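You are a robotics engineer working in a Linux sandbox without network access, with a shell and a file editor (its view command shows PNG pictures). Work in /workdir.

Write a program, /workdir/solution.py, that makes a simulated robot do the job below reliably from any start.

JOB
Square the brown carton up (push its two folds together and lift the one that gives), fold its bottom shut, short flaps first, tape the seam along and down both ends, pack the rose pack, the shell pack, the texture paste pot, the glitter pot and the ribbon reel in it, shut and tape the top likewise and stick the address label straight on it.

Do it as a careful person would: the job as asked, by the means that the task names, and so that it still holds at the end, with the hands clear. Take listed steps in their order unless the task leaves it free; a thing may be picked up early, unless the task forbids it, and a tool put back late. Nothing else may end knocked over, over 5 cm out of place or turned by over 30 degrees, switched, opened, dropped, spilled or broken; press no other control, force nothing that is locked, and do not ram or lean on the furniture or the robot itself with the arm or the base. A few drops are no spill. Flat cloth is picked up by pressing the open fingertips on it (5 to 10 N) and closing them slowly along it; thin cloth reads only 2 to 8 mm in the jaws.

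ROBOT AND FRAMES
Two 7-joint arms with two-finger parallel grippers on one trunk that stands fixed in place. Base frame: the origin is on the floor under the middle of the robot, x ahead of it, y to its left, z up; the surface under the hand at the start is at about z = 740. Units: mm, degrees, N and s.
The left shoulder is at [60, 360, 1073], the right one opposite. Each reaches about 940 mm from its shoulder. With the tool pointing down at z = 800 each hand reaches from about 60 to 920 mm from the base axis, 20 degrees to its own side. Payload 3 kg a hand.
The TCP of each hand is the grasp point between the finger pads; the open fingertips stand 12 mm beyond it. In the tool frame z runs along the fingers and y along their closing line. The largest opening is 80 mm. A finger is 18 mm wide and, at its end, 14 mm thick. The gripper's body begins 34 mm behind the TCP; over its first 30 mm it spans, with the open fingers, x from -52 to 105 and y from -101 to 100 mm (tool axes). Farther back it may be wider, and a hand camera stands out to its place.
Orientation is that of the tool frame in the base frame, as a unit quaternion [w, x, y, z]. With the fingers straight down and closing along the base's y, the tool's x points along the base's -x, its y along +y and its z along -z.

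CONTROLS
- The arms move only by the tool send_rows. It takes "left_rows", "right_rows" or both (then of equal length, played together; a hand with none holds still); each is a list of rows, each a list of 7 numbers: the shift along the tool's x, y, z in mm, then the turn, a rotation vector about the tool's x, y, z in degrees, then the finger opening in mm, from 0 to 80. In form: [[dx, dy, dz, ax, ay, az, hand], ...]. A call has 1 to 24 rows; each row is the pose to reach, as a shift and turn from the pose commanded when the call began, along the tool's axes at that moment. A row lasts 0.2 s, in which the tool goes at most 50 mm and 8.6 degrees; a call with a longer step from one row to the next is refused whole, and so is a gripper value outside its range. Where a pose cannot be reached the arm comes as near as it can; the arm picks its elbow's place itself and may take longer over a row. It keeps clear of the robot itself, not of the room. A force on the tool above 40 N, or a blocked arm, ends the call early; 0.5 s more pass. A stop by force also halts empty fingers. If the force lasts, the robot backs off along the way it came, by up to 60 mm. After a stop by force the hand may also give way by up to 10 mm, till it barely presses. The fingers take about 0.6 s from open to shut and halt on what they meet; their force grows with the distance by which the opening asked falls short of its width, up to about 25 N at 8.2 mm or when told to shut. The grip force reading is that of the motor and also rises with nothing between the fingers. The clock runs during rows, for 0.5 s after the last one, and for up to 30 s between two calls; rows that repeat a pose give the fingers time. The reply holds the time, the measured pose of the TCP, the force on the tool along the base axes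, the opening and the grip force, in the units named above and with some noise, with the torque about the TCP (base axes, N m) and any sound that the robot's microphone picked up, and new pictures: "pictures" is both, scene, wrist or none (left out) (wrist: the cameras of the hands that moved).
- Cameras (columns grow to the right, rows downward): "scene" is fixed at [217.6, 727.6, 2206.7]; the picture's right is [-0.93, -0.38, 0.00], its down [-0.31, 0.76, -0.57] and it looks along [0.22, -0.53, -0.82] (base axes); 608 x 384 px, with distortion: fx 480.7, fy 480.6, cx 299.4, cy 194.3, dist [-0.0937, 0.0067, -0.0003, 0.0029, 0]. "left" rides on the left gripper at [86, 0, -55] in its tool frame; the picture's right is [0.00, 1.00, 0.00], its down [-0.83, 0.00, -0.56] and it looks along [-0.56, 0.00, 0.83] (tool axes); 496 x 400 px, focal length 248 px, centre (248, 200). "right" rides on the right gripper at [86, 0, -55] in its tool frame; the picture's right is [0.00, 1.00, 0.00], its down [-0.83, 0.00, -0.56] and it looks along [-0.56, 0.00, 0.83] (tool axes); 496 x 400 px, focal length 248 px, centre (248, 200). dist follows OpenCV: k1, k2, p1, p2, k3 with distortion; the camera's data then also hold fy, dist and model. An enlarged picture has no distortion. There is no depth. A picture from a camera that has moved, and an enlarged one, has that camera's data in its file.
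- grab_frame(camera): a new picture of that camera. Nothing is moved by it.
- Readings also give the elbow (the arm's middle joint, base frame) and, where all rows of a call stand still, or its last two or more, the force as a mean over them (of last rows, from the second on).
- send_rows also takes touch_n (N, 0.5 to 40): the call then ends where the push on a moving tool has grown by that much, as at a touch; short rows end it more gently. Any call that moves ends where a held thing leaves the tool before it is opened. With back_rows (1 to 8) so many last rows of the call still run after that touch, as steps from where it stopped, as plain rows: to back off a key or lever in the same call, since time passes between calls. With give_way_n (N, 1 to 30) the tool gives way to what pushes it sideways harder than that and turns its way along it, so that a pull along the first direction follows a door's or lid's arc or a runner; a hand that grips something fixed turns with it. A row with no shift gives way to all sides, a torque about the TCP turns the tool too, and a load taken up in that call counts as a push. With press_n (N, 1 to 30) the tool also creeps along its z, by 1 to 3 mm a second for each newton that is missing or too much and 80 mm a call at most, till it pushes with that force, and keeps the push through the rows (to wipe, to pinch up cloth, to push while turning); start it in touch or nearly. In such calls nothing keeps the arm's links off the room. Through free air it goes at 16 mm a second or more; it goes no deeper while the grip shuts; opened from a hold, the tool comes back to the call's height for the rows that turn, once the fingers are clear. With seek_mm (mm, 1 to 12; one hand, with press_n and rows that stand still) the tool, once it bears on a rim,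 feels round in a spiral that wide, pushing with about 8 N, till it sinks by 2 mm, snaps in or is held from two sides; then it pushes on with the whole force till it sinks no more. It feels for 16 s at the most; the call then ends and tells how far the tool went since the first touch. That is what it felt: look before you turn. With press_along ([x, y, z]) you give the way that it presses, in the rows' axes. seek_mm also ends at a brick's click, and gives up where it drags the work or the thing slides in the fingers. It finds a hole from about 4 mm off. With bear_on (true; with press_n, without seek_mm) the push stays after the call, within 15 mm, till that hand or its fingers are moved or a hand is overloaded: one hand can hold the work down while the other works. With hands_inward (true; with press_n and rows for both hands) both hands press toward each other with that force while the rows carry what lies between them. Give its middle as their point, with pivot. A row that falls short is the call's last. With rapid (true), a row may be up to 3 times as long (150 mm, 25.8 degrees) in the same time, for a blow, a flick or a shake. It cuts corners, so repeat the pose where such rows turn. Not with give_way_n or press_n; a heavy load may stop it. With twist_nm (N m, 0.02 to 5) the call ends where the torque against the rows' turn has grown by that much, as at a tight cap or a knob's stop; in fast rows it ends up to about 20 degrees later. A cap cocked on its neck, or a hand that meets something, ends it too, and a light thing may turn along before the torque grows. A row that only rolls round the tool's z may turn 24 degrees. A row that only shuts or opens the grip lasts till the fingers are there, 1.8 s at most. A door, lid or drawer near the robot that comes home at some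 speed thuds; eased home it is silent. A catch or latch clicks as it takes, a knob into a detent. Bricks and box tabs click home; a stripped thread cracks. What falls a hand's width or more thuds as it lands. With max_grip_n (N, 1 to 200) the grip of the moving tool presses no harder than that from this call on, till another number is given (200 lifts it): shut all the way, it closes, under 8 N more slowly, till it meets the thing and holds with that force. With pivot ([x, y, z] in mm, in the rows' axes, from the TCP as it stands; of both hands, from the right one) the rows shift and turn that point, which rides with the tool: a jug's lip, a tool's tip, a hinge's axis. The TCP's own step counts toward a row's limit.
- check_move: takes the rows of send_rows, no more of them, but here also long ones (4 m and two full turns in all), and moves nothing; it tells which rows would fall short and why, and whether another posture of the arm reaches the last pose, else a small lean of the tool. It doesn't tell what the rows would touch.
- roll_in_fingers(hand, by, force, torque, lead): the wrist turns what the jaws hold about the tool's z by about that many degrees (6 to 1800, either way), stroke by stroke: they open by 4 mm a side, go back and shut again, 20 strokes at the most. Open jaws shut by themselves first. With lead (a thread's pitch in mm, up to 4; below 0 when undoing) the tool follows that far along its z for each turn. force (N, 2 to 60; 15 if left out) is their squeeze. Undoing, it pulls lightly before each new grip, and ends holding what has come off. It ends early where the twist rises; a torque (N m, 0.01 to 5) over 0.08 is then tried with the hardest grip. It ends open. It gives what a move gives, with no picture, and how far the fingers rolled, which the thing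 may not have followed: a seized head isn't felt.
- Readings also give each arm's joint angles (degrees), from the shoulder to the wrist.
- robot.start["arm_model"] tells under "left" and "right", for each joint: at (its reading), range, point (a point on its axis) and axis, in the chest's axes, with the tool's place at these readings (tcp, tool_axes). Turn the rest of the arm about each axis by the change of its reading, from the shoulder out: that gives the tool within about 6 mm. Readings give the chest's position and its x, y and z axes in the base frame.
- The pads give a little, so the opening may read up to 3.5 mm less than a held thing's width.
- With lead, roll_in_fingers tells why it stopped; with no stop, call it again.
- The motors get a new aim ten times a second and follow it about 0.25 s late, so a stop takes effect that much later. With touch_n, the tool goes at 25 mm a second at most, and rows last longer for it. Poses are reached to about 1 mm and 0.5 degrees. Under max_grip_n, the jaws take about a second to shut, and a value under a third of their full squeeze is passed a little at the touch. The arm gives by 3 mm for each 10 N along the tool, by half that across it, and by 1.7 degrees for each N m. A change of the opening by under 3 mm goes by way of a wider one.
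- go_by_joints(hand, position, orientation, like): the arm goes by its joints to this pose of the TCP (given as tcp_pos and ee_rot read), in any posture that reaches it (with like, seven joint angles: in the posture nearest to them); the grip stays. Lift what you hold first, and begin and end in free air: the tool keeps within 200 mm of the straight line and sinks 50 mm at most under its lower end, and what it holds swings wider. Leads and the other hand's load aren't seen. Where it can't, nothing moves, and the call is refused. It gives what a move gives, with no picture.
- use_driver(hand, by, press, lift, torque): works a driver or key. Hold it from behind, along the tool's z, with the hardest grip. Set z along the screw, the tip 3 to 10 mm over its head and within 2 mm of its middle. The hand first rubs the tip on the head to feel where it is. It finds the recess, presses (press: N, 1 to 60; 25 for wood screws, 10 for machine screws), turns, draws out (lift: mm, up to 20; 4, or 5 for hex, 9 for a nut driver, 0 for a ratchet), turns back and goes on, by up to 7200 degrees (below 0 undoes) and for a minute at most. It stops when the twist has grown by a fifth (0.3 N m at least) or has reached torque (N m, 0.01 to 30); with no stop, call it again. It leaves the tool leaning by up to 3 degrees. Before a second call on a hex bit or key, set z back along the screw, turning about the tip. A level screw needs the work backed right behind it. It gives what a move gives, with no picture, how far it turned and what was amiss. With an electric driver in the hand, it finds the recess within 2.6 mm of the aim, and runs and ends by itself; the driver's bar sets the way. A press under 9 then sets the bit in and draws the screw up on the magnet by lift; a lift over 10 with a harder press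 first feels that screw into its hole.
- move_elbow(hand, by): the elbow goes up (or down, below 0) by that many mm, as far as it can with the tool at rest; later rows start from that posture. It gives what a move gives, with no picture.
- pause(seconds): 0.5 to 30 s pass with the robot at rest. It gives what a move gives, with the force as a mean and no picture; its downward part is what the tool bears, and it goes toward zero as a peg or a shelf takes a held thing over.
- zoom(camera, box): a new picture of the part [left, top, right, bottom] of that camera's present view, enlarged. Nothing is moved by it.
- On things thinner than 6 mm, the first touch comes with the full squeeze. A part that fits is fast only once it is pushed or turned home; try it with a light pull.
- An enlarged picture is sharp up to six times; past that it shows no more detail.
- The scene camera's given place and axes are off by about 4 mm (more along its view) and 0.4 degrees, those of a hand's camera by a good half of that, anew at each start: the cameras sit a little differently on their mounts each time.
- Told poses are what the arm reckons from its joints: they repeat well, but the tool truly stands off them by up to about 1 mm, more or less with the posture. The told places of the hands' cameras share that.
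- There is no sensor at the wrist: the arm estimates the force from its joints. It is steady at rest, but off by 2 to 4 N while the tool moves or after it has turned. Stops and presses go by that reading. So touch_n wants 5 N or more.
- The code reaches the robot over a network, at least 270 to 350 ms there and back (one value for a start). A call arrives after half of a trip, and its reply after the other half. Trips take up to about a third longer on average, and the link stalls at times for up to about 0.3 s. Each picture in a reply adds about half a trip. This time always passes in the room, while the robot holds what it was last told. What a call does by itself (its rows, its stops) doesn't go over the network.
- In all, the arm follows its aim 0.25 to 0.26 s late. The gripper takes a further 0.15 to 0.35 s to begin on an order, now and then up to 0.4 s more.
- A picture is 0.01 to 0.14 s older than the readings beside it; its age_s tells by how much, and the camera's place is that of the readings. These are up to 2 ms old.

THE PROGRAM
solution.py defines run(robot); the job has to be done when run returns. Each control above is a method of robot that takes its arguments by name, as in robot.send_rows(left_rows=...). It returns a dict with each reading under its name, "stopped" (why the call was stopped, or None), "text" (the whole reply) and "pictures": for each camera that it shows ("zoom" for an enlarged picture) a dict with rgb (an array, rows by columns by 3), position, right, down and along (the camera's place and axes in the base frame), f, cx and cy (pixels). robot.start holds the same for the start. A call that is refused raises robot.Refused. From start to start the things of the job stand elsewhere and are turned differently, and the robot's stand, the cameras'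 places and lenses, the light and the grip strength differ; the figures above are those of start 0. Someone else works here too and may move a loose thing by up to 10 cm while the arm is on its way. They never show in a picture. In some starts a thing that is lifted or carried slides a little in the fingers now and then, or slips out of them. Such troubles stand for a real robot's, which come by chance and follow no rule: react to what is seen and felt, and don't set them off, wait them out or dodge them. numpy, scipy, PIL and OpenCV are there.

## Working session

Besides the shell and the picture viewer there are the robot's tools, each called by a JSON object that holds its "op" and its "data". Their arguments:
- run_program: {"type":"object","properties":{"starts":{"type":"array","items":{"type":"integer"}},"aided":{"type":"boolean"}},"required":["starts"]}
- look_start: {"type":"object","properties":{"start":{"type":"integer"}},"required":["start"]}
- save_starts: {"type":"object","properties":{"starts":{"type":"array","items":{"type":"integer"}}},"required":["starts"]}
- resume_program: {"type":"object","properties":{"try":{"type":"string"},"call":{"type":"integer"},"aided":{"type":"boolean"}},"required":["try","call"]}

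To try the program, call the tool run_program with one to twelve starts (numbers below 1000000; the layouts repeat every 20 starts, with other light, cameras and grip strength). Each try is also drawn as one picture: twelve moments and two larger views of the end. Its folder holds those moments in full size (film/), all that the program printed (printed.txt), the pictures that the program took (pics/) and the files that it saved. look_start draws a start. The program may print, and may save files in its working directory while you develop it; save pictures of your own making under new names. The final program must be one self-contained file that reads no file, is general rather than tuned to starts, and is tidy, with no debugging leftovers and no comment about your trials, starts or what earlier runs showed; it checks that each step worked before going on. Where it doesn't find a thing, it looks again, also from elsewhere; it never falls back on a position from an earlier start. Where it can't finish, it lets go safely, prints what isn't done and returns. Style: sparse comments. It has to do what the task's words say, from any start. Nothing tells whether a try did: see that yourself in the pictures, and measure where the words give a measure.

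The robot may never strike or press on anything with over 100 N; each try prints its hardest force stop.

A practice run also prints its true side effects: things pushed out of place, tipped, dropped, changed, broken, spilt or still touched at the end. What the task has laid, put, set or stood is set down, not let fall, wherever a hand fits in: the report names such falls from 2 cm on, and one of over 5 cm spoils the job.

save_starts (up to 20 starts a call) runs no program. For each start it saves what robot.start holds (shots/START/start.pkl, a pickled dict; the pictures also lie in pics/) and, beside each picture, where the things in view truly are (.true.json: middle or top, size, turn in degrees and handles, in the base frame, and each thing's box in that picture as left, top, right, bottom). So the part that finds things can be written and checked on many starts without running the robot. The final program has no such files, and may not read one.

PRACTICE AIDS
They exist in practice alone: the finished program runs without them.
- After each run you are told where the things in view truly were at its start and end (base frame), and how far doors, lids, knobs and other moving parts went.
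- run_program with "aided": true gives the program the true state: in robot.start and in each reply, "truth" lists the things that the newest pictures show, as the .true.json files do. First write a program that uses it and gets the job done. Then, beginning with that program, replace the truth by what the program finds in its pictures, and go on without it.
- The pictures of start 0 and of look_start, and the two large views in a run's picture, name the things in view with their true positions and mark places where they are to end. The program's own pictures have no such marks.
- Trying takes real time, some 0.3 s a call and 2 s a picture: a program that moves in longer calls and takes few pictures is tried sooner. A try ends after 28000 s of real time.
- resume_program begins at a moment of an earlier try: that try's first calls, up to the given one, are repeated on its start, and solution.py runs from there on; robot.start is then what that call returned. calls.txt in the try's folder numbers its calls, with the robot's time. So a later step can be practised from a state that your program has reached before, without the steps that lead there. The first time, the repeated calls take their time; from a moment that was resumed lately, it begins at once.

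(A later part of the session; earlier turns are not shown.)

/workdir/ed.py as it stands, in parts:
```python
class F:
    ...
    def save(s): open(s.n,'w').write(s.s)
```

```bash
cd /workdir; sed -n 430,817p src/job.py
```

```text
            self.move('right', *handle(gun, -68, 0, 24.5), speed=20, hold=3)
            self.move('right', *handle(gun, -55, 0), speed=15, hold=1)
            self.move('right', grip=0, hold=2, max_grip_n=FIRM)
            if 18 < self.width('right') < 26:
                self.gun_home = self.gun_home or gun
                self.taken_at['right'] = handle(self.gun_home, -61, 0)[:2]
                self.path({'right': [handle(gun, -55, z) for z in (3, 9, 18, 30, 48, 300)]}, speed=120)
                return
            self.move('right', grip=56, hold=2)
        raise Stuck('the tape gun could not be taken up')

    def tape(self, level):
        for again in range(3):
            if again:
                self.ready('left', [self.press(level, *w) for w in ((-72, 0, 120, 40), (-72, 0, 0, 40), (0, 58, 0, 90))])
                self.path({'left': [self.press(level, -72, 0, z, 40) for z in (20, 0)]}, speed=80)
                self.bear('left', 18)
            self.use_gun(level)
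            self.see_box(level + ON_BOTTOM, size=(201, 145, 2))
            if all(self.see_tape(level, end) for end in (-1, 1)):
                return
            self.park('right')
        raise Stuck('the tape does not stick')

    def see_tape(self, level, end):
        R = touch(Z, end * self.box.a, -10)[1]
        self.ready('right', [(self.box.at(end * 250, 0, 300 + 0.6 * level) - R @ LENS, R)])
        return is_taped(self.view, self.shot('right'), self.box.place(z=level + ON_BOTTOM), end)

    def use_gun(self, level):
        rolled = False
        for _ in range(4):
            with suppress(Slipped):
                self.take_gun()
                if not rolled:
                    away = self.roll_tape(level)
                    rolled = True
                    self.move('left', *self.press(level, 0, 100, 130, 90))
                    self.park('left')
                    self.path({'right': away})
                return self.put_back('right')
        raise Stuck('the tape gun keeps slipping')

    def roll_tape(self, level):
        """Rolls the tape up the far end, along the seam and down the near end, cuts it, and tells the way back."""
        box, droop, out = self.box, 0, 0

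        def roller(a, z, lean, b=0):
            head, back = box.a * sin(lean) - Z * cos(lean), box.a * cos(lean) + Z * sin(lean)
            R = tool(box.b * cos(droop) + head * sin(droop), -head)
            return box.at(a, b, level + z) - 166 * head + 32.5 * back - out * box.b, R, 0

        def roll(*ways, speed=50):
            self.path({'right': [roller(*w) for w in ways]}, speed=speed, spin=20, hold=2)
            return self.heard('rip')

        self.path({'right': [GUN_HIGH, roller(125, 255 - level, 30, -100), roller(135, 110, 0, -20)]}, hold=2)
        self.aim['right'] = self.pose('right')
        # At both ends the way lies inside the wall: the gun gives in the grip, and that sets the push.
        depth, steep = (np.interp(self.last['right_grip_force'], (20, 30), span) for span in ((19, 9), (70, 62)))
        for _ in range(4):
            seen = gun_in_hand(self.shot('right'), *self.pose('right'))
            if not seen or seen[0] > 5:
                # The side of the carton pushes a drooped head straight.
                droop = 0
                roll((60, 110, 0, -175), (60, 25, 0, -175), speed=200)
                roll((60, 25, 0, -101))
                roll((60, 25, 0, -130), (60, 110, 0, -130), (135, 110, 0), speed=120)
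                continue
            droop, out = seen
            roll((135, 80, 0), (128, -2, 0), speed=120)
            if roll((115 - depth, -2, 0), (115 - 1.4 * depth, 46, 0), speed=35):
                break
            roll((135, 46, 0), (135, 110, 0), speed=120)
            depth += 5
        else:
            raise Stuck('the tape does not take hold')
        roll((112, 56, 6), (110, 78, 22), (90, 78, 30))
        if not self.move('right', *roller(90, 52, 30), touch_n=7, speed=15):
            raise Stuck('the roller does not meet the flaps')
        self.aim['right'] = self.pose('right')
        top = self.pos('right')[2] - roller(90, 0, 30)[0][2]
        roll((90, top - 3, 30), (50, top - 4, 30))
        self.path({'left': [self.press(level, *w) for w in ((-72, 0, 25, 40), (-50, 55, 25, 65), (0, 58, 25, 90), (0, 58, 8, 90))]}, speed=100)
        self.bear('left', 18)
        roll((50, top - 5, 30), (-99, top - 8, 45), (-106, top - 3, 48), (-116, top - 2, 58), (-123, top - 16, steep))
        roll((-123, top - 18, steep), (-111, top - 18, steep), (-105, top - 58, steep), speed=25)
        roll((-114, top - 58, 42), (-145, top - 52, 42), (-145, 130, 30), speed=100)
        return [roller(125, 255 - level, 30, -100), GUN_HIGH]

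    def turn_over(self):
        box, goal = self.see_box(ON_FLAPS + ON_BOTTOM, size=(201, 145, 2)), self.station
        halfway = goal.place(deg=-12)
        self.tip_over(box.place(-15, 0, ON_FLAPS), halfway.place(z=118.5), 73.5, -30, 185)
        self.box = halfway.place(-33)
        box = self.see_box(207, size=(170, 145, 3))
        self.tip_over(box.place(9, 0, 103.5), goal.place(z=ON_BOTTOM + 24), 73.5, -60, 145)
        self.box = goal
        self.see_box(ON_BOTTOM + ON_FLAPS, (ON_BOTTOM + ON_FLAPS - 4,) * 2)

    def outside(self, h, level, deg, gap=0):
        """The shut fingers on the outside of a long flap that leans inward by deg."""
        side = SIDE[h] * self.box.b
        up, out = Z * cos(deg) - side * sin(deg), Z * sin(deg) + side * cos(deg)
        R = tool(-Z - side, side)
        point = self.box.at(z=level + LONG_HINGE) + side * HALF_WIDE + up * (55 - max(deg, 0) / 9)
        return point + out * (1.75 + gap + 9 * abs(R[:, 0] @ out)) - 12 * R[:, 2], R, 0

    def spread(self):
        """Bends both long top flaps outward, to let a hand down to the rim."""
        def inside(h, deg, z=0):
            side = SIDE[h] * self.box.b
            return touch(self.box.at(z=ON_BOTTOM + LONG_HINGE + 55 * cos(deg) + 1.75 * sin(deg) + z)
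                         + side * (HALF_WIDE + 55 * sin(deg) - 1.75 * cos(deg)), side, 20)

        for h in HANDS[::-1]:
            self.grip[h] = 0
            self.ready(h, [inside(h, 20, 90), inside(h, -14), inside(h, 100)])
        self.path({h: [inside(h, -14, 40), inside(h, -14)] for h in HANDS}, speed=100)
        self.path({h: [inside(h, deg) for deg in (0, 15, 30, 45, 60, 75, 90, 100)] for h in HANDS}, speed=60, hold=1)
        self.path({h: [inside(h, deg, z) for deg, z in ((75, 2), (50, 2), (45, 130))] for h in HANDS}, speed=120)
        self.see_spread()

    def note_things(self, shot, wanted=None):
        """Notes where the label and the goods outside the carton are, and tells which ones the shot shows."""
        def upright(name, foot):
            return find_good(shot, name, vec(*shot.eye[:2], TABLE + foot + GOODS[name][3]), 420, self.box)

        found = {name: upright(name, ON_BOARD) for name in GOODS if name not in self.packed}
        if wanted in found:
            found[wanted] = found[wanted] or find_fallen(shot, wanted, self.box) or upright(wanted, ON_ANOTHER)
        found[LABEL] = find_label(shot, vec(*shot.eye[:2], TABLE + LABEL_HEIGHT), 520)
        found = {name: top for name, top in found.items() if top and top.mid[1] < 520 and in_sight(shot, top.mid, self.box)}
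        self.things.update(found)
        return found

    def hunt(self, name):
        """Looks for a thing where it was, then all over the table, till two sightings agree."""
        def above(point):
            away = (point - self.box.mid) * (1, 1, 0)
            return point + vec(-20, 0, 300) + 2 * max(180 - np.linalg.norm(away), 0) * unit(away)

        near = [top.mid for other, top in self.things.items() if other == name or name not in self.things]
        eyes = [vec(self.bench.front + x, y, 1170) for y in (100, 330, -200, -480) for x in (230, 80)]
        sightings = [self.things.get(name)]
        for eye in ([above(np.mean(near, axis=0))] if near else []) + eyes:
            for _ in range(3):
                h = 'left' if eye[1] > -110 else 'right'
                self.park(OTHER[h])
                top = self.note_things(self.peer(h, eye), name).get(name)
                if not top:
                    break
                if any(top.near(other, 25) for other in sightings):
                    return top
                sightings.append(top)
                eye = above(top.mid)
        return None

    def find(self, name):
        top = self.hunt(name)
        if not top:
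            raise Stuck('the %s is not to be seen' % name)
        return top

    def berth(self, name, z=0, inward=0):
        a, lean = BERTHS[name][:2]
        R = touch(Z, -np.sign(a) * self.box.a, lean)[1]
        passing = np.interp(z, (27, 36), (0, 10))  # the hand's body has to pass a short flap's edge
        a -= np.sign(a * lean) * max(inward, passing)
        return self.box.at(a, 0, ON_BOTTOM * 2 - 46 * cos(lean) + 19 * abs(sin(lean)) + z) - 12 * R[:, 2], R

    def blocks(self, but=None):
        """The goods and the label's feeder as obstacles."""
        blocks = []
        for name, place in self.things.items():
            if name == LABEL:
                blocks += [(place, (35, 20), 10), (place.place(38), (60, 60), 1)]
            elif name != but:
                a, b = np.array(GOODS[name][1:3]) / 2
                blocks.append((place, (0, 0), a) if a == b else (place, (a - 5, b - 5), 5))
        return blocks

    def grips(self, name):
        """The ways to grip a thing: the side, lean and sway of the hand, the depth, offset and width, and a cost."""
        (_, length, width, height), (_, lean, hang, depth, offset) = GOODS[name], BERTHS[name]
        if self.things[name].fallen == 'end':
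            return [(deg, tilt, 0, 13, 0, width, -tilt / 2) for tilt in (40, 30, 20, 10) for deg in (90, 270)]
        if self.things[name].fallen:
            return [(deg, tilt, 0, 14 if hang else width / 2 + 4, 0, across, -tilt / 10) for tilt in (10, -20, -32, -45)
                    for deg, across in ((0, height), (180, height), (90, length), (270, length)) if across < 60]
        if hang:
            slants = np.linspace((hang, depth, offset), (lean, depth - 2, offset - 16), 4)
            return [(deg, lean - tilt, sway, deep, off, width, abs(sway) - tilt / 2 + (off - best) / 3) for deg in (0, 180)
                    for tilt, deep, best in slants for off in {best, offset} for sway in (0, -4, 4, -8, 8)]
        return [(deg, tilt, 0, depth, 0, width, cost) for deg in range(0, 360, 15)
                for tilt, cost in ((lean, 0), (-25, (lean + 25) / 2), (28, 20))]

    def plan_pick(self, name, leeway):
        """The hand, the poses and the width for taking a thing so that it hangs as wanted in the carton."""
        top, options = self.things[name], []
        near_hands = ('left',) if top.mid[1] > 200 else HANDS
        blocks = self.blocks(name) + [(self.box.place(z=150), (92, 120), 10), (self.box.place(z=172), (95, 65), 10), TABLE_TOP]
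        for deg, tilt, sway, depth, offset, width, cost in self.grips(name):
            side = heading(top.deg + deg)
            R = turn(side, sway) @ touch(Z, side, tilt)[1]
            p = top.mid - depth * Z - offset * side - 12 * R[:, 2]
            room = clearance(hand_points(p, R, width + 14), blocks)
            cost -= 4 * min(room, leeway) + 0.1 * min(room, 20)
            options += [(cost, near_hands, 12, p, R, width), (cost + 3, HANDS, 8, p, R, width)]
        for _, hands, margin, p, R, width in sorted(options, key=lambda o: o[0]):
            for tip in (-15, 10):
                look = touch(Z, heading(azimuth(R[:, 0])), tip)[1]
                poses = [(top.mid + z * Z - 35 * look[:, 0], look) for z in (230, 95)]
                if clearance(hand_points(*poses[1], 80), blocks) < 5:
                    poses[1] = poses[1][0] + 65 * Z, look
                poses += [(p, R), (p + 230 * Z, R), self.berth(name, 190), self.berth(name)]
                spare, h = max((self.chain[h].follow(poses)[1], h) for h in hands)
                if spare > margin:
                    return h, poses, width
        raise Stuck('the %s is out of reach' % name)

    def feel(self, h, name, R, tries):
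        """Looks at a thing from close by, touches its top, and tells how far that is from where it was thought to be."""
        top = self.things[name]
        now = find_good(self.shot(h), name, top.mid, 120, self.box)
        if not top.near(now, 14):
            if tries < 2:
                raise Missed
            now = top.place(z=ON_ANOTHER)
        on_top = now.mid - R @ vec(-9 * np.sign(R[2, 0]), 0, 12)
        self.path({h: [(on_top + 50 * Z, R, 0), (on_top + 6 * Z,)]}, speed=100, hold=1)
        if not self.move(h, on_top + (TABLE - 6 + GOODS[name][3] - now.mid[2]) * Z, touch_n=6, speed=10):
            raise Missed
        lower = min(self.pos(h)[2] - on_top[2], 0)
        self.move(h, on_top + 15 * Z, speed=100)
        return now.mid - top.mid + lower * Z

    def take(self, name, tries):
        """Takes a thing up and tells with which hand."""
        top = self.find(name)
        h, poses, width = self.plan_pick(name, 7 + 2 * tries)
        p, R = poses[2]
        self.park(OTHER[h], p[1])
        self.grip[h] = 80
        self.ready(h, poses)
        if top.fallen:
            before, opening = p - 70 * R[:, 2], width + 22
        else:
            self.move(h, *poses[1])
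            p = p + self.feel(h, name, R, tries)
            before, opening = p + 26 * Z, width + 14
        self.move(h, before, R, opening, speed=100, hold=3)
        if not self.move(h, p, touch_n=10):
            self.move(h, grip=0, hold=2, max_grip_n=GENTLE)
            if abs(self.width(h) + 1.5 - width) < 5 or top.fallen and self.width(h) > 20:
                self.taken_at[h] = p, R
                self.path({h: [(before,), (vec(*before[:2], p[2] + 230),)]}, speed=150)
                return h
            self.move(h, grip=opening, hold=2)
        self.move(h, before)
        raise Missed

    def lay_down(self, h, name):
        """A pack that meets the floor early hangs too steeply: it is stood farther in and tipped over its lower edge."""
        z = self.pos(h)[2] - self.berth(name)[0][2]
        if z > 7:
            inward, self.grip[h] = min(2 * z, 40), 0
            arc = (z + 5, 0), (z + 5, inward), (z, inward), (z - 5, inward / 2), (z - 16, 0)
            with suppress(Bumped):
                self.path({h: [self.berth(name, *w) for w in arc]}, speed=20, hold=1)

    def stow(self, h, name):
        self.move(h, *self.berth(name, 190), speed=150)
        self.move(h, *self.berth(name, 45), speed=100)
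        width = self.width(h)
        down = [self.berth(name, z) for z in (36, 27, -8, -8)]
        if self.path({h: down + [(None, None, width + 9)]}, hold=3, touch_n=13 if name.endswith('pot') else 26):
            if name.endswith('pack'):
                self.lay_down(h, name)
            self.move(h, grip=width + 9, hold=3)
        del self.taken_at[h]
        self.move(h, *self.berth(name, 190), max_grip_n=FIRM)
        return width > 20

    def see_spread(self):
        self.park('left')
        self.see_box(148, (170, 170), (206, 256, 8))

    def pack(self, name):
        for tries in range(7):
            try:
                stowed = self.stow(self.take(name, tries), name)
            except Missed:
                continue
            except (Slipped, Bumped, Short):
                stowed = False
                self.clear_hands()
            self.see_spread()
            inside = lies_in(self.view, self.box, name)
            if stowed and inside or (stowed or inside) and not self.hunt(name):
                self.packed.append(name)
                del self.things[name]
                return
        raise Stuck('the %s could not be packed' % name)

    def raise_flaps(self):
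        self.see_spread()
        for h in HANDS[::-1]:
            self.grip[h] = 0
            p, R, _ = self.outside(h, ON_BOTTOM, -52, 25)
            aside = p + SIDE[h] * self.box.b * 25
            self.ready(h, [(aside + 150 * Z, R), (p, R), self.outside(h, ON_BOTTOM, 48)])
            self.path({h: [(aside + 20 * Z,), (p,)]}, speed=120)
        self.path({h: [self.outside(h, ON_BOTTOM, deg) for deg in np.linspace(-52, 14, 7)] for h in HANDS}, speed=50, hold=1)
        self.path({h: [self.outside(h, ON_BOTTOM, -10, 40)] for h in HANDS}, speed=100)
        self.park('left')
        if not self.station.near(self.see_box(ON_BOTTOM + ON_FLAPS, (ON_BOTTOM + ON_FLAPS - 4,) * 2), 45):
            self.carry(ON_BOTTOM + ON_FLAPS)

    def peel(self, goal):
        for _ in range(5):
            sheet = self.find(LABEL)
            self.park('right')
            self.ready('left', [nip(sheet, -70, 200, 35), nip(sheet, -70, 0, 35), nip(sheet, -12, 140, 35),
                                nip(goal, 0, 110, 50), nip(goal, -24, 11, 50)])
            self.move('left', *nip(sheet, -70, 70, 35))
            if not sheet.near(find_label(self.shot('left'), sheet.mid, 130), 10):
                continue
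            self.move('left', *nip(sheet, -70, 0, 35, 36), speed=100)
            self.move('left', *nip(sheet, -30, 0, 35), speed=40)
            self.path({'left': [nip(sheet, -28, 7, 35, 20), nip(sheet, -28, 8, 35, 5)]}, speed=20, hold=3)
            self.move('left', grip=0, hold=5, give_way_n=4)
            self.path({'left': [nip(sheet, a, z, 35) for a, z in ((-27, 14), (-24, 24), (-19, 36), (-13, 52))]}, speed=25)
            self.move('left', *nip(sheet, -12, 140, 35), speed=150)
            if not sheet.near(find_label(self.shot('left'), sheet.mid, 130), 10):
                self.taken_at['left'] = nip(sheet, -30, 10, 35)[:2]
                return
        raise Stuck('the label does not come off its feeder')

    def label(self):
        def dab(a, z, b=0, bearing=-45, tilt=35):
            return touch(goal.at(a, b, z), heading(goal.deg + bearing), tilt)

        goal = self.box.place(-3, 33, 2 * ON_BOTTOM)
        self.peel(goal)
        self.grip['right'] = 0
        self.ready('right', [dab(80, 200, -220, -45, 0), dab(75, 50, -55), dab(30, 0), dab(-30, 0, 0, -90, 0)])
        self.path({'left': [nip(goal, 2, 110, 50), nip(goal, 2, 70, 50)]}, speed=150)
        self.move('right', *dab(75, 50, -55), speed=150)
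        del self.taken_at['left']
        self.path({'left': [nip(goal, a, z, 50) for a, z in ((2, 59), (-8, 50), (-17, 35), (-22.5, 21), (-24.5, 12.5))]},
                  speed=25, hold=1)
        self.path({'right': [dab(60, 25), dab(28, 8)]}, speed=80)
        self.move('right', *dab(28, -3), speed=15, hold=2)
        self.move('left', *nip(goal, -21, 16, 50, 10), hold=3)
        self.move('left', *nip(goal, -55, 28, 50), speed=20)
        self.path({'left': [nip(goal, -70, 60, 50), nip(goal.place(0, 260), -70, 150, 50)]})
        self.park('left')
        for a, b in ((0, 14), (-30, 14), (-30, -14), (0, -14), (30, -14), (30, 14)):
            self.path({'right': [(self.aim['right'][0] + 14 * Z,), dab(a, 6, b, -90, 0)]}, speed=80, hold=1)
            self.move('right', *dab(a, -3, b, -90, 0), speed=12, hold=2)
        self.see_box(2 * ON_BOTTOM, size=(201, 145, 2))
        sheet = find_label(self.view, goal.mid, 130)
        if not goal.near(sheet, 30) or abs(wrap(sheet.deg - self.box.deg, 180)) > 5:
            raise Stuck('the label does not lie straight on the carton')

    def clear_hands(self):
        for h in HANDS * 2:
            with suppress(Stuck, self.robot.Refused):
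                self.put_back(h)
                if not self.grip[h]:
                    self.move(h, grip=min(self.width(h) + 20, 80), hold=2)
                self.park(h)

    def steps(self):
        return [('finding the carton and the tape gun', self.survey),
                ('laying the carton ready', self.slide_flat),
                ('squaring it up', self.square),
                ('standing it up', self.stand_up),
                ('folding the bottom', self.fold, ON_FLAPS),
                ('taping the bottom', self.tape, ON_FLAPS),
                ('turning it over', self.turn_over),
                ('opening the top', self.spread),
                *[('packing the ' + name, self.pack, name) for name in GOODS],
                ('raising the top flaps', self.raise_flaps),
                ('folding the top', self.fold, ON_BOTTOM),
                ('taping the top', self.tape, ON_BOTTOM),
                ('sticking the label on', self.label)]
```

```bash
cd /workdir; sed -n 60,112p runs/107_start379/log.txt | cut -c1-210; python3 - <<E
from PIL import Image
fs=['film/08_193s','film/09_229s','film/11_307s','pics/110_right','pics/128_right','pics/163_left']
W=Image.new('RGB',(608*3,800))
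for i,f in enumerate(fs):
    im=Image.open('runs/107_start379/'+f+'.png').convert('RGB'); im.thumbnail((608,400)); W.paste(im,(608*(i%3),400*(i//3)))
W.save('w/a.png')
E
```

```text
  . 54 t125 stand_up/tip_over/both:912 | l [525 -59 889] F[2 -1 0] w49.6 | r [511 -294 891] F[-3 -2 -1] w49.9 ## l[13 36 15 110 75 67 87]280 r[-10 25 -4 124 57 88 74]292
  . 55 t127 stand_up/tip_over/both:912 | l [526 -60 880] F[3 0 3] w49.6 | r [511 -294 880] F[-2 -1 0] w49.9 ## l[13 37 15 109 75 67 86]271 r[-10 27 -4 124 57 88 73]283
  . 56 t130 stand_up/tip_over/both:912 | l [530 11 1057] F[6 -5 1] w49.6 | r [508 -365 1058] F[-2 5 -2] w49.9 ## l[9 4 15 128 80 57 57]453 r[-15 -4 -8 134 57 85 46]466
  . 57 t134 tip_over/park/ready:179 | l [408 360 1120] F[1 -2 0] w49.6 ## l[-2 -38 2 147 1 71 -1]587
  . 58 t137 see_box/peer/ready:179 | r [550 -175 1138] F[-1 -1 0] w80.0 ## r[7 9 12 95 6 99 19]620
  p8 right stand_up/carry/see_box/see_box
     f1.11 true [494. -174. 861.] az -94 up 1.00 th 89 ERR [1.1 -0.5] -0.2 skew -1.5
  . 60 t141 carry/ready/jump:162 JUMP | r [424 -170 1038] F[1 3 -1] w80.0 ## r[-44 -53 64 143 48 75 84]504
  . 61 t143 stand_up/carry:963 | r [423 -169 969] F[2 3 -1] w60.0 ## r[-47 -50 74 147 54 65 82]435
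  . 62 t145 stand_up/carry:964 | r [423 -169 969] F[2 3 -1] w3.2 ## r[-47 -50 74 147 54 65 82]435
  . 63 t150 stand_up/carry:966 | r [566 -293 969] F[1 -1 2] w3.2 ## r[-67 6 75 133 -8 46 1]436
  . 64 t152 stand_up/carry:967 | r [566 -293 969] F[1 -1 1] w40.0 ## r[-67 6 75 133 -9 46 0]435
  . 65 t154 see_box/peer/rise:736 | r [566 -292 1061] F[1 0 0] w40.0 ## r[-62 -14 66 126 15 60 -17]527
  . 66 t157 peer/ready/jump:162 JUMP | r [606 -224 1139] F[0 -1 1] w40.0 ## r[12 17 0 83 5 103 12]622
  . 67 t158 see_box/see_box/peer:757 | r [606 -224 1138] F[-1 -1 1] w80.0 ## r[12 17 0 83 5 103 12]622
  p9 right stand_up/carry/see_box/see_box
     f1.08 true [556. -224. 861.] az 13 up 1.00 th 84 ERR [1.2 -0.2] -0.4 skew -7.0
== stand t=158.2
  . 69 t163 fold/ready:179 | r [665 -236 1036] F[0 -3 3] w0.0 ## r[4 14 8 106 -2 60 -83]502
  . 70 t165 fold:985 | r [665 -236 999] F[-1 -4 2] w0.0 ## r[4 16 8 108 -3 56 -82]465
  . 71 t166 fold:986 | r [666 -235 992] F[-2 -4 11] w0.0 ## r[4 17 8 109 -3 55 -82]458
  . 72 t170 fold:988 | r [598 -243 900] F[-1 -4 7] w0.0 ## r[4 15 8 127 -4 38 -81]366
  . 73 t173 fold:989 | r [615 -241 1042] F[-1 -4 2] w0.0 ## r[3 5 9 117 -1 58 -83]509
  . 74 t174 see_box/peer/rise:736 | r [615 -241 1060] F[-1 -5 2] w0.0 ## r[3 4 9 115 -1 61 -83]527
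  . 75 t178 see_box/peer/ready:179 | r [614 -223 1138] F[-2 0 0] w80.0 ## r[9 19 4 81 4 104 13]621
  p10 right fold/see_box/see_box
     f1.06 true [558. -216. 861.] az 10 up 1.00 th 87 rb=59 ERR [1.2 0.8] -0.4 skew -2.5
  . 77 t183 fold/ready:179 | r [458 -268 1036] F[-1 -4 3] w0.0 ## r[12 -22 1 147 0 55 -84]502
  . 78 t184 fold:985 | r [457 -268 999] F[0 -4 3] w0.0 ## r[13 -19 0 150 0 48 -84]465
  . 79 t186 fold:986 | r [458 -267 991] F[-1 -5 14] w0.0 ## r[13 -18 0 151 0 46 -84]457
  . 80 t190 fold:988 | r [524 -259 901] F[-2 -4 9] w0.0 ## r[12 4 0 142 1 33 -85]367
  . 81 t192 fold:989 | r [507 -262 1041] F[0 -4 2] w0.0 ## r[12 -14 0 138 0 55 -85]507
  . 82 t193 see_box/peer/rise:736 | r [506 -262 1060] F[0 -4 2] w0.0 ## r[12 -15 0 137 0 58 -85]526
  . 83 t197 see_box/peer/ready:179 | r [614 -215 1138] F[-1 0 1] w80.0 ## r[11 19 2 81 5 104 13]621
  p11 right fold/see_box/see_box
     f0.96 true [554. -216. 861.] az 10 up 1.00 th 87 lb=58 rb=59 ERR [1.8 1.1] -0.1 skew -2.0
  . 85 t202 fold/ready:179 | r [581 -362 1106] F[1 -2 2] w80.0 ## r[-6 4 -8 112 41 87 -125]548
  . 86 t204 fold:1000 | r [578 -351 977] F[0 -2 2] w0.0 ## r[-6 12 -7 120 44 74 -135]427
  . 87 t208 fold/ready:179 | l [550 -188 1039] F[3 0 0] w49.6 ## l[28 30 23 87 -4 52 -32]479
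  . 88 t209 fold:1002 | l [552 -187 974] F[0 0 1] w79.8 ## l[29 34 22 91 -5 44 -32]414
  . 89 t211 fold:1003 | l [553 -187 917] F[1 0 5] w79.8 ## l[30 39 20 92 -7 38 -32]357
  . 90 t216 fold:1004 | r [561 -249 936] F[0 -1 10] w0.0 ## r[0 12 -1 128 52 63 -134]385
  . 91 t219 fold:1005 | l [538 -106 969] F[3 1 0] w0.0 ## l[-4 29 52 120 46 10 -87]371
  . 92 t224 fold:1006 | l [552 -181 936] F[4 0 10] w0.0 ## l[11 39 42 107 36 7 -78]328
  . 93 t227 fold:1007 | l [483 -214 994] F[4 -1 2] w80.0 ## l[100 33 -47 114 14 8 21]359
  . 94 t229 fold:1009 | l [487 -226 934] F[5 0 12] w60.0 ## l[94 40 -40 111 16 2 22]297
  . 95 t232 fold/bear:157 | l [487 -226 928] F[4 -1 14] w59.4 ## l[93 40 -39 111 17 1 21]290
  . 96 t233 fold:1011 | r [565 -271 1054] F[0 -2 2] w0.0 ## r[-2 2 -2 123 45 75 -124]495
  . 97 t234 see_box/peer/rise:736 | r [564 -271 1060] F[0 -3 2] w0.0 ## r[-2 1 -2 123 45 75 -124]501
  . 98 t239 see_box/peer/ready:179 | r [612 -215 1069] F[-2 0 1] w80.0 ## r[10 19 3 90 4 94 12]553
  p12 right fold/see_box/see_box
     f0.71 true [544. -220. 861.] az 11 up 1.00 th 88 B ERR [30.2 5.5] -0.1 skew -9.0
== fold1 t=238.8
```

View /workdir/w/a.png

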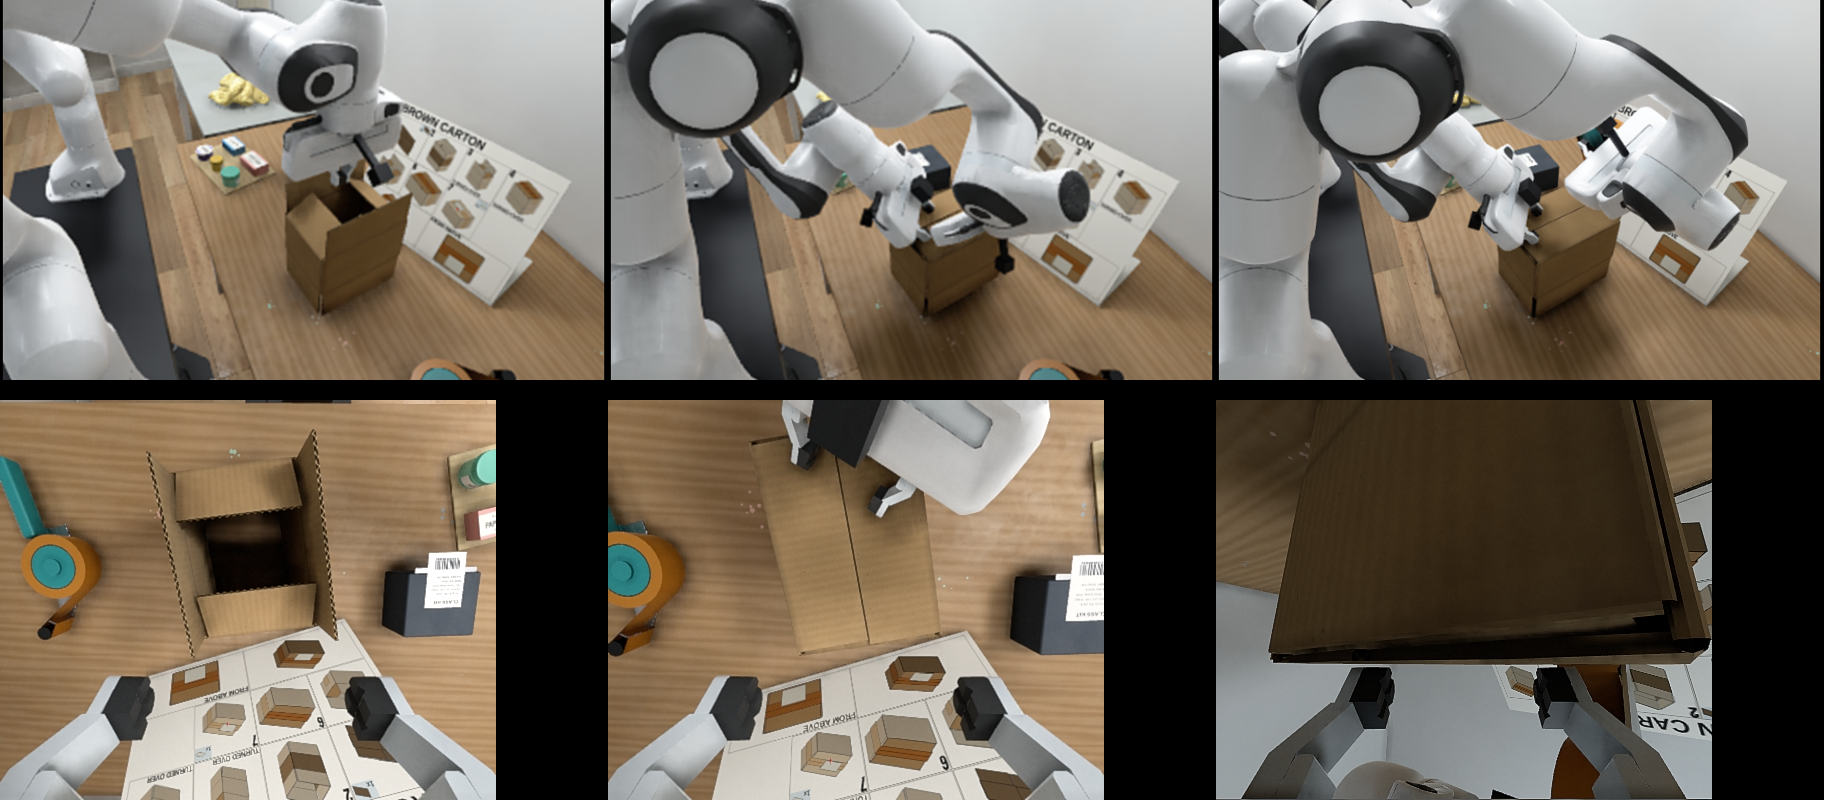

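```bash
cd /workdir; cat src/see.py
```

```text
TABLE = 740.0
LENS = vec(86, 0, -55)
PAD = vec(45, 38.6, 94.3)

# Colours as (red - green, blue - green) in log units, relative to the table's wood.
WHITE, PINK, BLUE, PURPLE = vec(-.20, .28), vec(.02, .24), vec(-.50, .44), vec(-.16, .52)
MINT, YELLOW, SHADED_WOOD = vec(-.61, .19), vec(-.07, -.35), vec(.07, -.16)

# Telling colour, length, width and height.
GOODS = {'rose pack': (PINK, 80, 50, 30), 'shell pack': (BLUE, 70, 45, 26), 'texture paste pot': (MINT, 52, 52, 40),
         'glitter pot': (YELLOW, 38, 38, 38), 'ribbon reel': (PURPLE, 52, 52, 26)}


def heading(deg):
    return turn(Z, deg) @ X


def azimuth(v):
    return float(np.degrees(np.arctan2(v[1], v[0])))


def wrap(deg, period=360):
    return (deg + period / 2) % period - period / 2


def disc(r):
    return cv2.getStructuringElement(cv2.MORPH_ELLIPSE, (2 * int(r) + 1,) * 2)


class Place:
    """A level frame: a lies along its heading and b to the left of that."""

    skew, fit, fallen = 0.0, 0.0, None

    def __init__(self, mid, deg, z):
        self.mid, self.deg = vec(mid[0], mid[1], z), deg
        self.a, self.b = heading(deg), heading(deg + 90)

    def at(self, a=0.0, b=0.0, z=0.0):
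        return self.mid + a * self.a + b * self.b + z * Z

    def place(self, a=0.0, b=0.0, z=0.0, deg=0.0):
        return Place(self.at(a, b), self.deg + deg, self.mid[2] + z)

    def near(self, other, within):
        return other is not None and np.linalg.norm(other.mid - self.mid) < within


def best_of(places):
    return max(filter(None, places), key=lambda place: place.fit, default=None)


def lens_offset(pics):
    """How far a hand camera sits off its told place, in its own axes, from where it sees the open finger pads."""
    grey = np.max([np.asarray(p['rgb'], np.float32).max(axis=2) for p in pics], axis=0)
    f, cx, cy = (pics[0][k] for k in ('f', 'cx', 'cy'))
    rays = []
    for s in (-1, 1):
        u, v = int(cx + s * f * PAD[0] / PAD[2]) - 45, int(cy + f * PAD[1] / PAD[2]) - 55
        part = cv2.GaussianBlur(grey[v:v + 110, u:u + 90], (0, 0), 0.8)
        dark = np.median(part[45:65, 37:53])
        mask = cv2.morphologyEx(np.uint8(part < dark + 0.45 * (np.median(part) - dark)), cv2.MORPH_OPEN, disc(2))
        rims = cv2.findContours(mask, cv2.RETR_EXTERNAL, cv2.CHAIN_APPROX_NONE)[0]
        m = cv2.moments(max(rims, key=cv2.contourArea)) if rims else {'m00': 0}
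        if not 1500 < m['m00'] * (248 / f) ** 2 < 2900:
            return None
        rays.append(vec((u + 0.5 + m['m10'] / m['m00'] - cx) / f, (v + 0.5 + m['m01'] / m['m00'] - cy) / f, 1))
    if abs(rays[0][1] - rays[1][1]) > 0.015:
        return None
    return PAD * vec(0, 1, 1) - (rays[0] + rays[1]) * PAD[0] / (rays[1][0] - rays[0][0])


class Shot:
    """A hand camera's picture as brightness and two colour differences, all relative to the wood."""

    def __init__(self, pic, opening, offset, wood=None):
        self.axes = np.array([pic['right'], pic['down'], pic['along']], float)
        self.eye = np.array(pic['position'], float) + offset @ self.axes
        self.f, self.centre = pic['f'], vec(pic['cx'], pic['cy']) - 0.5
        r, g, b = np.log(np.asarray(pic['rgb'], np.float32) + 8).transpose(2, 0, 1)
        tone = np.dstack([g, r - g, b - g])
        hidden = np.zeros(g.shape, np.uint8)
        for s in (-1, 1):
            u = 1.08 * opening - 3
            finger = [(u, 272), (1.2 * u + 52, 272), (1.5 * u + 125, 345), (1.8 * u + 150, 400), (u + 20, 400), (u, 350)]
            cv2.fillPoly(hidden, [np.int32([(self.centre[0] + s * x, y) for x, y in finger])], 1)
        soft = cv2.blur(tone, (5, 5))[hidden == 0]
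        brown = soft[(soft[:, 1] - soft[:, 2] > 0.3) & (np.abs(soft[:, 1] + soft[:, 2] + 0.1) < 0.2)]
        base = np.median(brown if len(brown) > 500 else soft, axis=0)
        self.wood = base[1:] if wood is None else wood
        self.tone = tone - np.float32([base[0], *self.wood])
        self.tone[hidden > 0] = np.nan

    def at(self, points):
        """The tones seen at these points (rows x columns x 3); nan where they are out of sight."""
        d = (points - self.eye) @ self.axes.T
        uv = np.float32(self.centre + self.f * d[..., :2] / np.maximum(d[..., 2:], 1))
        return cv2.remap(self.tone, uv[..., 0], uv[..., 1], cv2.INTER_LINEAR, borderValue=(np.nan,) * 3)


class Plan:
    """A shot laid out on the level plane at height z."""

    def __init__(self, shot, z, low=(200, -950), high=(1100, 600), step=2.0):
        self.low, self.step, self.z = np.array(low[:2], float), step, z
        x, y = np.meshgrid(np.arange(low[0], high[0], step), np.arange(low[1], high[1], step))
        self.points = np.dstack([x, y, np.full_like(x, z)])
        tone = shot.at(self.points)
        self.seen = np.isfinite(tone[..., 0])
        self.tone = np.nan_to_num(tone)
        self.light, self.red, self.blue = self.tone.transpose(2, 0, 1)

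    def like(self, colour, within):
        return np.hypot(self.red - colour[0], self.blue - colour[1]) < within

    def on_wood(self, mask, part):
        """Whether a patch is wholly in sight, with wood round that part of it."""
        near, around = (cv2.dilate(mask, disc(r / self.step)) > mask for r in (4, 20))
        wood = self.like((-.03, 0), 0.16) | self.like(SHADED_WOOD, 0.1)
        return self.seen[near].all() and (wood & self.seen)[around].mean() > part

    def patches(self, mask, close=0, clean=0, least=100):
        """(middle, long side, short side, heading of the long side, mask) of each patch."""
        mask = cv2.morphologyEx(np.uint8(mask), cv2.MORPH_CLOSE, disc(close / self.step))
        cv2.drawContours(mask, cv2.findContours(mask, cv2.RETR_EXTERNAL, cv2.CHAIN_APPROX_SIMPLE)[0], -1, 1, -1)
        mask = cv2.morphologyEx(mask, cv2.MORPH_OPEN, disc(clean / self.step))
        for rim in cv2.findContours(mask, cv2.RETR_EXTERNAL, cv2.CHAIN_APPROX_SIMPLE)[0]:
            if cv2.contourArea(rim) * self.step ** 2 >= least:
                mid, (w, h), deg = cv2.minAreaRect(rim)
                yield (vec(*(self.low + self.step * np.array(mid)), self.z), self.step * max(w, h), self.step * min(w, h),
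                       deg + 90 * (h > w), cv2.drawContours(np.zeros_like(mask), [rim], 0, 1, -1))


def cardness(tone):
    """About 1 on brown card, which is a shade greener than the wood, and about 0 on all else."""
    green, warm = -tone[..., 1] - tone[..., 2], tone[..., 1] - tone[..., 2]
    return np.clip(green / 0.05, -0.4, 1.6) * np.clip((warm + 0.2) / 0.1, 0, 1)


def spot_card(shot, z, size, near, within, headings):
    """The rough middle and heading of a level rectangle of card, and how well it stands out."""
    step = 4.0
    r = int(np.hypot(*size) / 2 / step) + 6
    plan = Plan(shot, z, near - within - r * step, near + within + r * step, step / 2)
    card = cv2.resize(cardness(cv2.blur(plan.tone, (3, 3))), None, fx=0.5, fy=0.5, interpolation=cv2.INTER_AREA)
    x, y = np.meshgrid(*[np.arange(-r, r + 1) * step] * 2)
    best = (-1,)
    for deg in headings:
        c, s, _ = heading(deg)
        out = np.maximum(np.abs(x * c + y * s) - size[0] / 2, np.abs(y * c - x * s) - size[1] / 2)
        inner, outer = (out < 0) & (out > -18), (out > 0) & (out < 18)
        fit = cv2.matchTemplate(card, np.float32(inner / inner.sum() - outer / outer.sum()), cv2.TM_CCORR)
        _, score, _, at = cv2.minMaxLoc(fit)
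        if score > best[0]:
            best = score, vec(*(plan.low + step * (np.array(at) + r + 0.25)), z), deg
    return best


def edge_pair(shot, mid, deg, length, gap, reach=10.0, slack=3.0, swing=5.0, slope=0.0):
    """Two parallel card edges, gap apart and about deg in heading: their sideways shift, heading and strengths."""
    along, across = heading(deg), heading(deg + 90)
    pixel = np.linalg.norm(shot.eye - mid) / shot.f
    s = np.linspace(-length / 2, length / 2, 60)
    pad = int(2 * (slack + 8 * pixel))
    t = np.arange(-int(2 * reach) - pad, int(2 * reach) + pad + 1) / 2
    best = (-np.inf,)
    for lean in np.arange(-swing, swing + 0.1, 0.5):
        sides = []
        for side in (-1, 1):
            offset = side * gap / 2 / np.cos(np.radians(lean)) + t + s[:, None] * np.tan(np.radians(lean))
            tone = shot.at(mid + side * slope / 2 * Z + s[:, None, None] * along + offset[..., None] * across)
            hue, light, warm = (np.nan_to_num(gaussian_filter1d(v, blur * pixel, order=1)).reshape(5, 12, -1).mean(axis=1) * 2.5 * blur * pixel
                                for v, blur in ((cardness(tone), 4), (tone[..., 0], 1.4), (tone[..., 1] - tone[..., 2], 3)))
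            step = np.hypot(light, warm)
            sides.append(np.mean(0.3 * np.tanh(-2 * side * hue) + step / (step + 0.08), axis=0))
        for d in range(-int(2 * slack), int(2 * slack) + 1):
            one, other = np.roll(sides[0], d)[pad:-pad], np.roll(sides[1], -d)[pad:-pad]
            both = one + other - 0.15 * (d / 2 / slack) ** 2
            k = np.argmax(both)
            if both[k] > best[0]:
                best = both[k], t[pad + k], deg + lean, (one[k], other[k])
    return best[1:]


def find_flat(shot, near=vec(650, -250, 0), within=300):
    """The flat carton's middle and its heading from the left fold to the right one."""
    score, mid, deg = spot_card(shot, TABLE + 8, (343, 241), near, within, range(0, 180, 3))
    if score < 0.35:
        return None
    shift, lean, _ = edge_pair(shot, mid, deg, 320, 241)
    mid = mid + shift * heading(deg + 90)
    shift, deg, _ = edge_pair(shot, mid, lean - 90, 220, 340.5, slack=1.5, swing=2)
    mid, deg = mid + shift * heading(lean), deg + 90
    s, t = np.meshgrid(np.arange(18, 44), np.r_[-112:-58:2, 58:112:2])
    slots = [np.nan_to_num(shot.at(mid - s[..., None] * heading(d) + t[..., None] * heading(d + 90))[..., 0])
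             for d in (deg, deg + 180)]
    depth = [np.mean(np.median(v, axis=1) - v.min(axis=1)) for v in slots]
    return Place(mid, wrap(deg + 180 * np.argmax(depth)), TABLE) if abs(depth[0] - depth[1]) > 0.08 else None


def find_box(shot, near, within, size, sides, ends):
    """The carton seen from above, where its outline lies at these heights along the sides and at both ends."""
    def fitted(mid, deg, swing, handicap):
        shift, lean, one = edge_pair(shot, mid, deg, size[0] - 30, size[1], 16, size[2], swing)
        mid = vec(*(mid + shift * heading(deg + 90))[:2], TABLE + np.mean(ends))
        shift, deg, other = edge_pair(shot, mid, lean - 90, 122, size[0], 22, 1.5, 9, ends[1] - ends[0])
        box = Place(mid + shift * heading(lean), lean, TABLE)
        box.skew, box.fit = deg + 90 - lean, np.mean(one + other) * (min(one) > 0.45) - handicap
        return box

    above = shot.eye[2] - TABLE
    outline = size[0] * (above - sides) / (above - np.mean(ends)), size[1]
    _, mid, deg = spot_card(shot, TABLE + sides, outline, near.mid, within, near.deg + np.arange(-45, 46, 3))
    box = best_of([fitted(near.at(z=sides), near.deg, 5, 0), fitted(mid, deg, 15, 0.025)])
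    return box if box.fit > 0.57 else None


def find_sleeve(shot, near):
    """By how many degrees the lying carton has opened, and where it would lie if it were flat."""
    found = []
    for deg in (3, 13, 23, 33, 45, 60, 90):
        top, shrunk = 7 + 140 * sin(deg), 140 - 140 * cos(deg)
        box = find_box(shot, near.place(-shrunk / 2), 130, (342 - shrunk, 243, 4), top, (top if deg == 90 else 7, top))
        if box:
            found.append((box.fit, deg, box.place(shrunk / 2)))
    return max(found)[1:] if found else (0, find_flat(shot, near.mid, 130))


def find_gun(shot):
    """The middle of the tape roll and the heading from the handle to the head, as if the gun lay the right way up."""
    def teal(z):
        plan = Plan(shot, z, step=1.5)
        return plan.patches((plan.red < -0.6) & (plan.blue > 0.05), close=3, clean=4, least=1200)

    guns = [Place(mid, wrap(deg + way), TABLE).place(122, 27) for mid, long, short, deg, _ in teal(TABLE + 38)
            if long > 85 and short < 50 for way in (0, 180)]
    for hub, long, short, *_ in teal(TABLE + 55):
        for gun in guns:
            if 62 < short and long < 84 and gun.near(Place(hub, 0, TABLE), 30):
                return Place(hub, gun.deg, TABLE)
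    for gun in guns:
        head = Plan(shot, TABLE + 38, gun.at(0, -27) - 75, gun.at(0, -27) + 75)
        tape, plate = np.mean(head.red - head.blue > 0.4), head.like(WHITE, 0.17) & (head.light > -0.3)
        if head.seen.mean() > 0.85 and tape > 0.003 and tape + plate.mean() > 0.2 and np.mean(head.red < -0.6) < 0.14:
            plate_side = 'right' if np.sum((head.points[plate] - gun.at(0, -27)) @ gun.b) < 0 else 'left'
            gun.fallen = 'back' if plate.mean() > tape else plate_side
            return gun
    return None


def gun_in_hand(shot, p, R):
    """The gun's droop about the closing line and its place along the fingers, from the handle's apparent width."""
    rows = np.arange(10, 260, 2)
    tone = shot.tone[rows]
    widths = ((tone[..., 1] < -0.45) & (tone[..., 2] > 0)).sum(axis=1)
    if widths.min() < 40 or tone[:, int(shot.centre[0]), 0].min() < -1.8:
        return None
    sound = np.abs(np.polyval(siegelslopes(widths, rows), rows) - widths) < 2.5
    widths = np.polyval(np.polyfit(rows[sound], widths[sound], 1), rows)
    rays = shot.axes[2] + np.outer((rows - shot.centre[1]) / shot.f, shot.axes[1])
    x, _, z = ((shot.eye + rays * (22 * shot.f / widths)[:, None] - p) @ R).T
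    slope, height = np.polyfit(x, z, 1)
    return -np.degrees(np.arctan(slope)) - 1, height + 9.5


def is_taped(overhead, aslant, top, end):
    """Whether tape lies on that half of the seam, which glare may hide in one shot, and runs 35 mm or more down that end."""
    def stripe(shot, points):
        tone = shot.at(np.array(points)[:, None] + np.arange(-60, 61, 2)[:, None] * top.b)
        return np.nanmedian(tone[:, 23:38], axis=1) - np.nanmedian(tone[:, np.r_[:11, -11:0]], axis=1)

    seam = [stripe(shot, [top.at(end * a) for a in range(0, 90, 3)]) for shot in (overhead, aslant)]
    tail = stripe(aslant, [top.at(end * (HALF_LONG + CARD / 2), 0, -z) for z in range(14, 36, 3)])
    return np.any(np.linalg.norm(seam, axis=2) > 0.1, axis=0).mean() > 0.8 and np.all(tail[:, 1] - tail[:, 2] > 0.2)


def find_front(shot):
    """The x of the table's front edge."""
    plan = Plan(shot, TABLE, (220, -700), (640, 100))
    rise = np.abs(plan.light[:, 3:] - plan.light[:, :-3]) * (plan.seen[:, 3:] & plan.seen[:, :-3])
    return 223.0 + 2 * np.argmax(np.median(rise, axis=0))


def in_sight(shot, point, box):
    """Whether the line of sight to a point passes the carton and its spread flaps."""
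    line = point + (shot.eye - point) * np.linspace(0, 0.7, 40)[:, None]
    a, b, z = np.abs((line - box.mid) @ np.c_[box.a, box.b, Z]).T
    return not np.any((a < 105) & (z < 170) & (b < np.interp(z, (100, 148, 152), (75, 128, 75))))


def find_good(shot, name, near, within, box):
    """A thing's top face at about the height of near, headed along its long side."""
    colour, length, width, _ = GOODS[name]
    plan = Plan(shot, near[2], near - within, near + within, 1.0 if within > 150 else 0.5)
    pot = name.endswith('pot')
    found = []
    for spread in (0.2, 0.25, 0.3, 0.35) if pot else (0.14, 0.11):
        tinted = plan.like(colour, spread)
        face = tinted if pot else tinted | plan.like(WHITE, 0.8 * spread) | plan.like((WHITE + colour) / 2, 0.8 * spread)
        for *_, mask in plan.patches(face & plan.seen & (plan.light > -1.2), close=3, clean=6, least=500):
            bright = plan.light > np.percentile(plan.light[mask > 0], 85) - (0.22 if pot else 0.45)
            for mid, long, short, deg, top in plan.patches((mask > 0) & bright, close=4, clean=7, least=500):
                misfit = abs(long - length) + abs(short - width)
                share, light = tinted[top > 0].mean(), np.median(plan.light[top > 0])
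                likely = pot or light > -0.2 if share > 0.75 else not pot and light > 0.2 and (share > 0.01 or length == width)
                if misfit < (20 if length == width else 12) and likely and plan.on_wood(top, 0.3) and in_sight(shot, mid, box):
                    radius = plan.step * np.sqrt(top.sum() / np.pi)
                    unround = np.mean(np.linalg.norm(plan.points[top > 0] - mid, axis=1) > radius) * (length == width)
                    if within < 150 or unround < 0.06:
                        found.append(Place(mid, deg, near[2]))
                        found[-1].fit = -misfit - 200 * unround
    return best_of(found)


def find_fallen(shot, name, box):
    """The top of a thing that lies on its side or stands on end, headed along the longer side of its outline."""
    colour, length, width, height = GOODS[name]
    pot = name.endswith('pot')
    found = []
    for across, tall in {(length, width), (width, length)}:
        plan = Plan(shot, TABLE + 3 + tall - width / 2, shot.eye - 260, shot.eye + 260, 1.0)
        white = plan.like(WHITE, 0.14) & (plan.light > -0.8)
        tinted = plan.like(colour, 0.2) & (plan.light > -1.1) & ~white & ~plan.like((0, 0), 0.16)
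        for *_, sheet in plan.patches(white & pot, close=2, clean=20):
            white &= cv2.dilate(sheet, disc(4)) == 0
        for mid, long, short, deg, mask in plan.patches(cv2.medianBlur(np.uint8(tinted | white & pot), 3), close=4, clean=8, least=500):
            misfit = abs(long - across) + abs(short - height)
            share = (tinted & plan.like(colour, 0.2 if length == width else 0.14))[mask > 0].mean()
            if misfit < 20 and share > 0.2 and plan.on_wood(mask, 0.5) and in_sight(shot, mid, box):
                found.append(Place(mid, deg, TABLE + 3 + tall))
                found[-1].fit, found[-1].fallen = -misfit, 'end' if tall > width else 'side'
    return best_of(found)


def lies_in(shot, box, name):
    plan = Plan(shot, TABLE + 50, box.mid - 130, box.mid + 130, 1.0)
    inside = np.all(np.abs((plan.points - box.mid) @ np.c_[box.a, box.b]) < (100, 70), axis=2)
    tinted = plan.like(GOODS[name][0], 0.2 if name.endswith('pot') else 0.16) & (plan.light > -0.9)
    return cv2.erode(np.uint8(tinted & inside), np.ones((2, 2))).sum() > (400 if name.endswith('pot') else 220)


def find_label(shot, near, within):
    """The label at the height of near, headed along its long side and away from the robot."""
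    plan = Plan(shot, near[2], near - within, near + within, 1.0 if within > 150 else 0.5)
    for *_, mask in plan.patches(plan.like(WHITE, 0.13) & (plan.light > -1.2), close=3, clean=12, least=4000):
        bright = plan.light > np.percentile(plan.light[mask > 0], 95) - 0.4
        for mid, long, short, deg, _ in plan.patches((mask > 0) & bright, close=3, clean=12, least=4000):
            if abs(long - 92) < 8 and abs(short - 62) < 8:
                return Place(mid, wrap(deg, 180), near[2])
    return None


class Bench:
    """How much room the table leaves between the things on it."""

    def __init__(self, shots, front, flat):
        self.front = front
        plans = [Plan(shot, TABLE, step=4.0) for shot in shots]
        self.low, points = plans[0].low, plans[0].points
        free = (np.abs((points - flat.mid) @ flat.a) < 180) & (np.abs((points - flat.mid) @ flat.b) < 130)
        free |= points[..., 0] < front + 8
        board = False
        for plan in plans:
            light, red, blue = cv2.blur(plan.tone, (3, 3)).transpose(2, 0, 1)
            board |= (red + blue < -0.02) & (red - blue < -0.05) & (np.hypot(red, blue) < 0.2)
            free |= plan.seen & (np.hypot(red, blue) < 0.14) & (light > -0.8)
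        taken = cv2.morphologyEx(np.uint8(~free), cv2.MORPH_OPEN, disc(2))
        taken |= cv2.morphologyEx(np.uint8(~free | board), cv2.MORPH_OPEN, disc(2)) & cv2.dilate(taken, disc(6))
        self.room = 4 * cv2.distanceTransform(1 - taken, cv2.DIST_L2, 5)

    def spots(self, margin, nearest):
        return np.array([(x, y) for x in np.arange(max(self.front + margin, nearest), 700, 10) for y in range(-440, -120, 8)])

    def clear(self, mids, deg, points):
        """For each middle, the least distance to a thing from these points about it."""
        at = np.reshape(mids, (-1, 1, 2)) + np.array(points) @ turn(Z, deg)[:2, :2].T
        i, j = np.clip(np.int32((at - self.low) / 4 + 0.5), 0, np.array(self.room.shape[::-1]) - 1).transpose(2, 0, 1)
        return self.room[j, i].min(axis=1)


def field(a0, a1, b0, b1):
    return [(a, b) for a in np.linspace(a0, a1, int((a1 - a0) / 25) + 2) for b in np.linspace(b0, b1, int((b1 - b0) / 25) + 2)]
```

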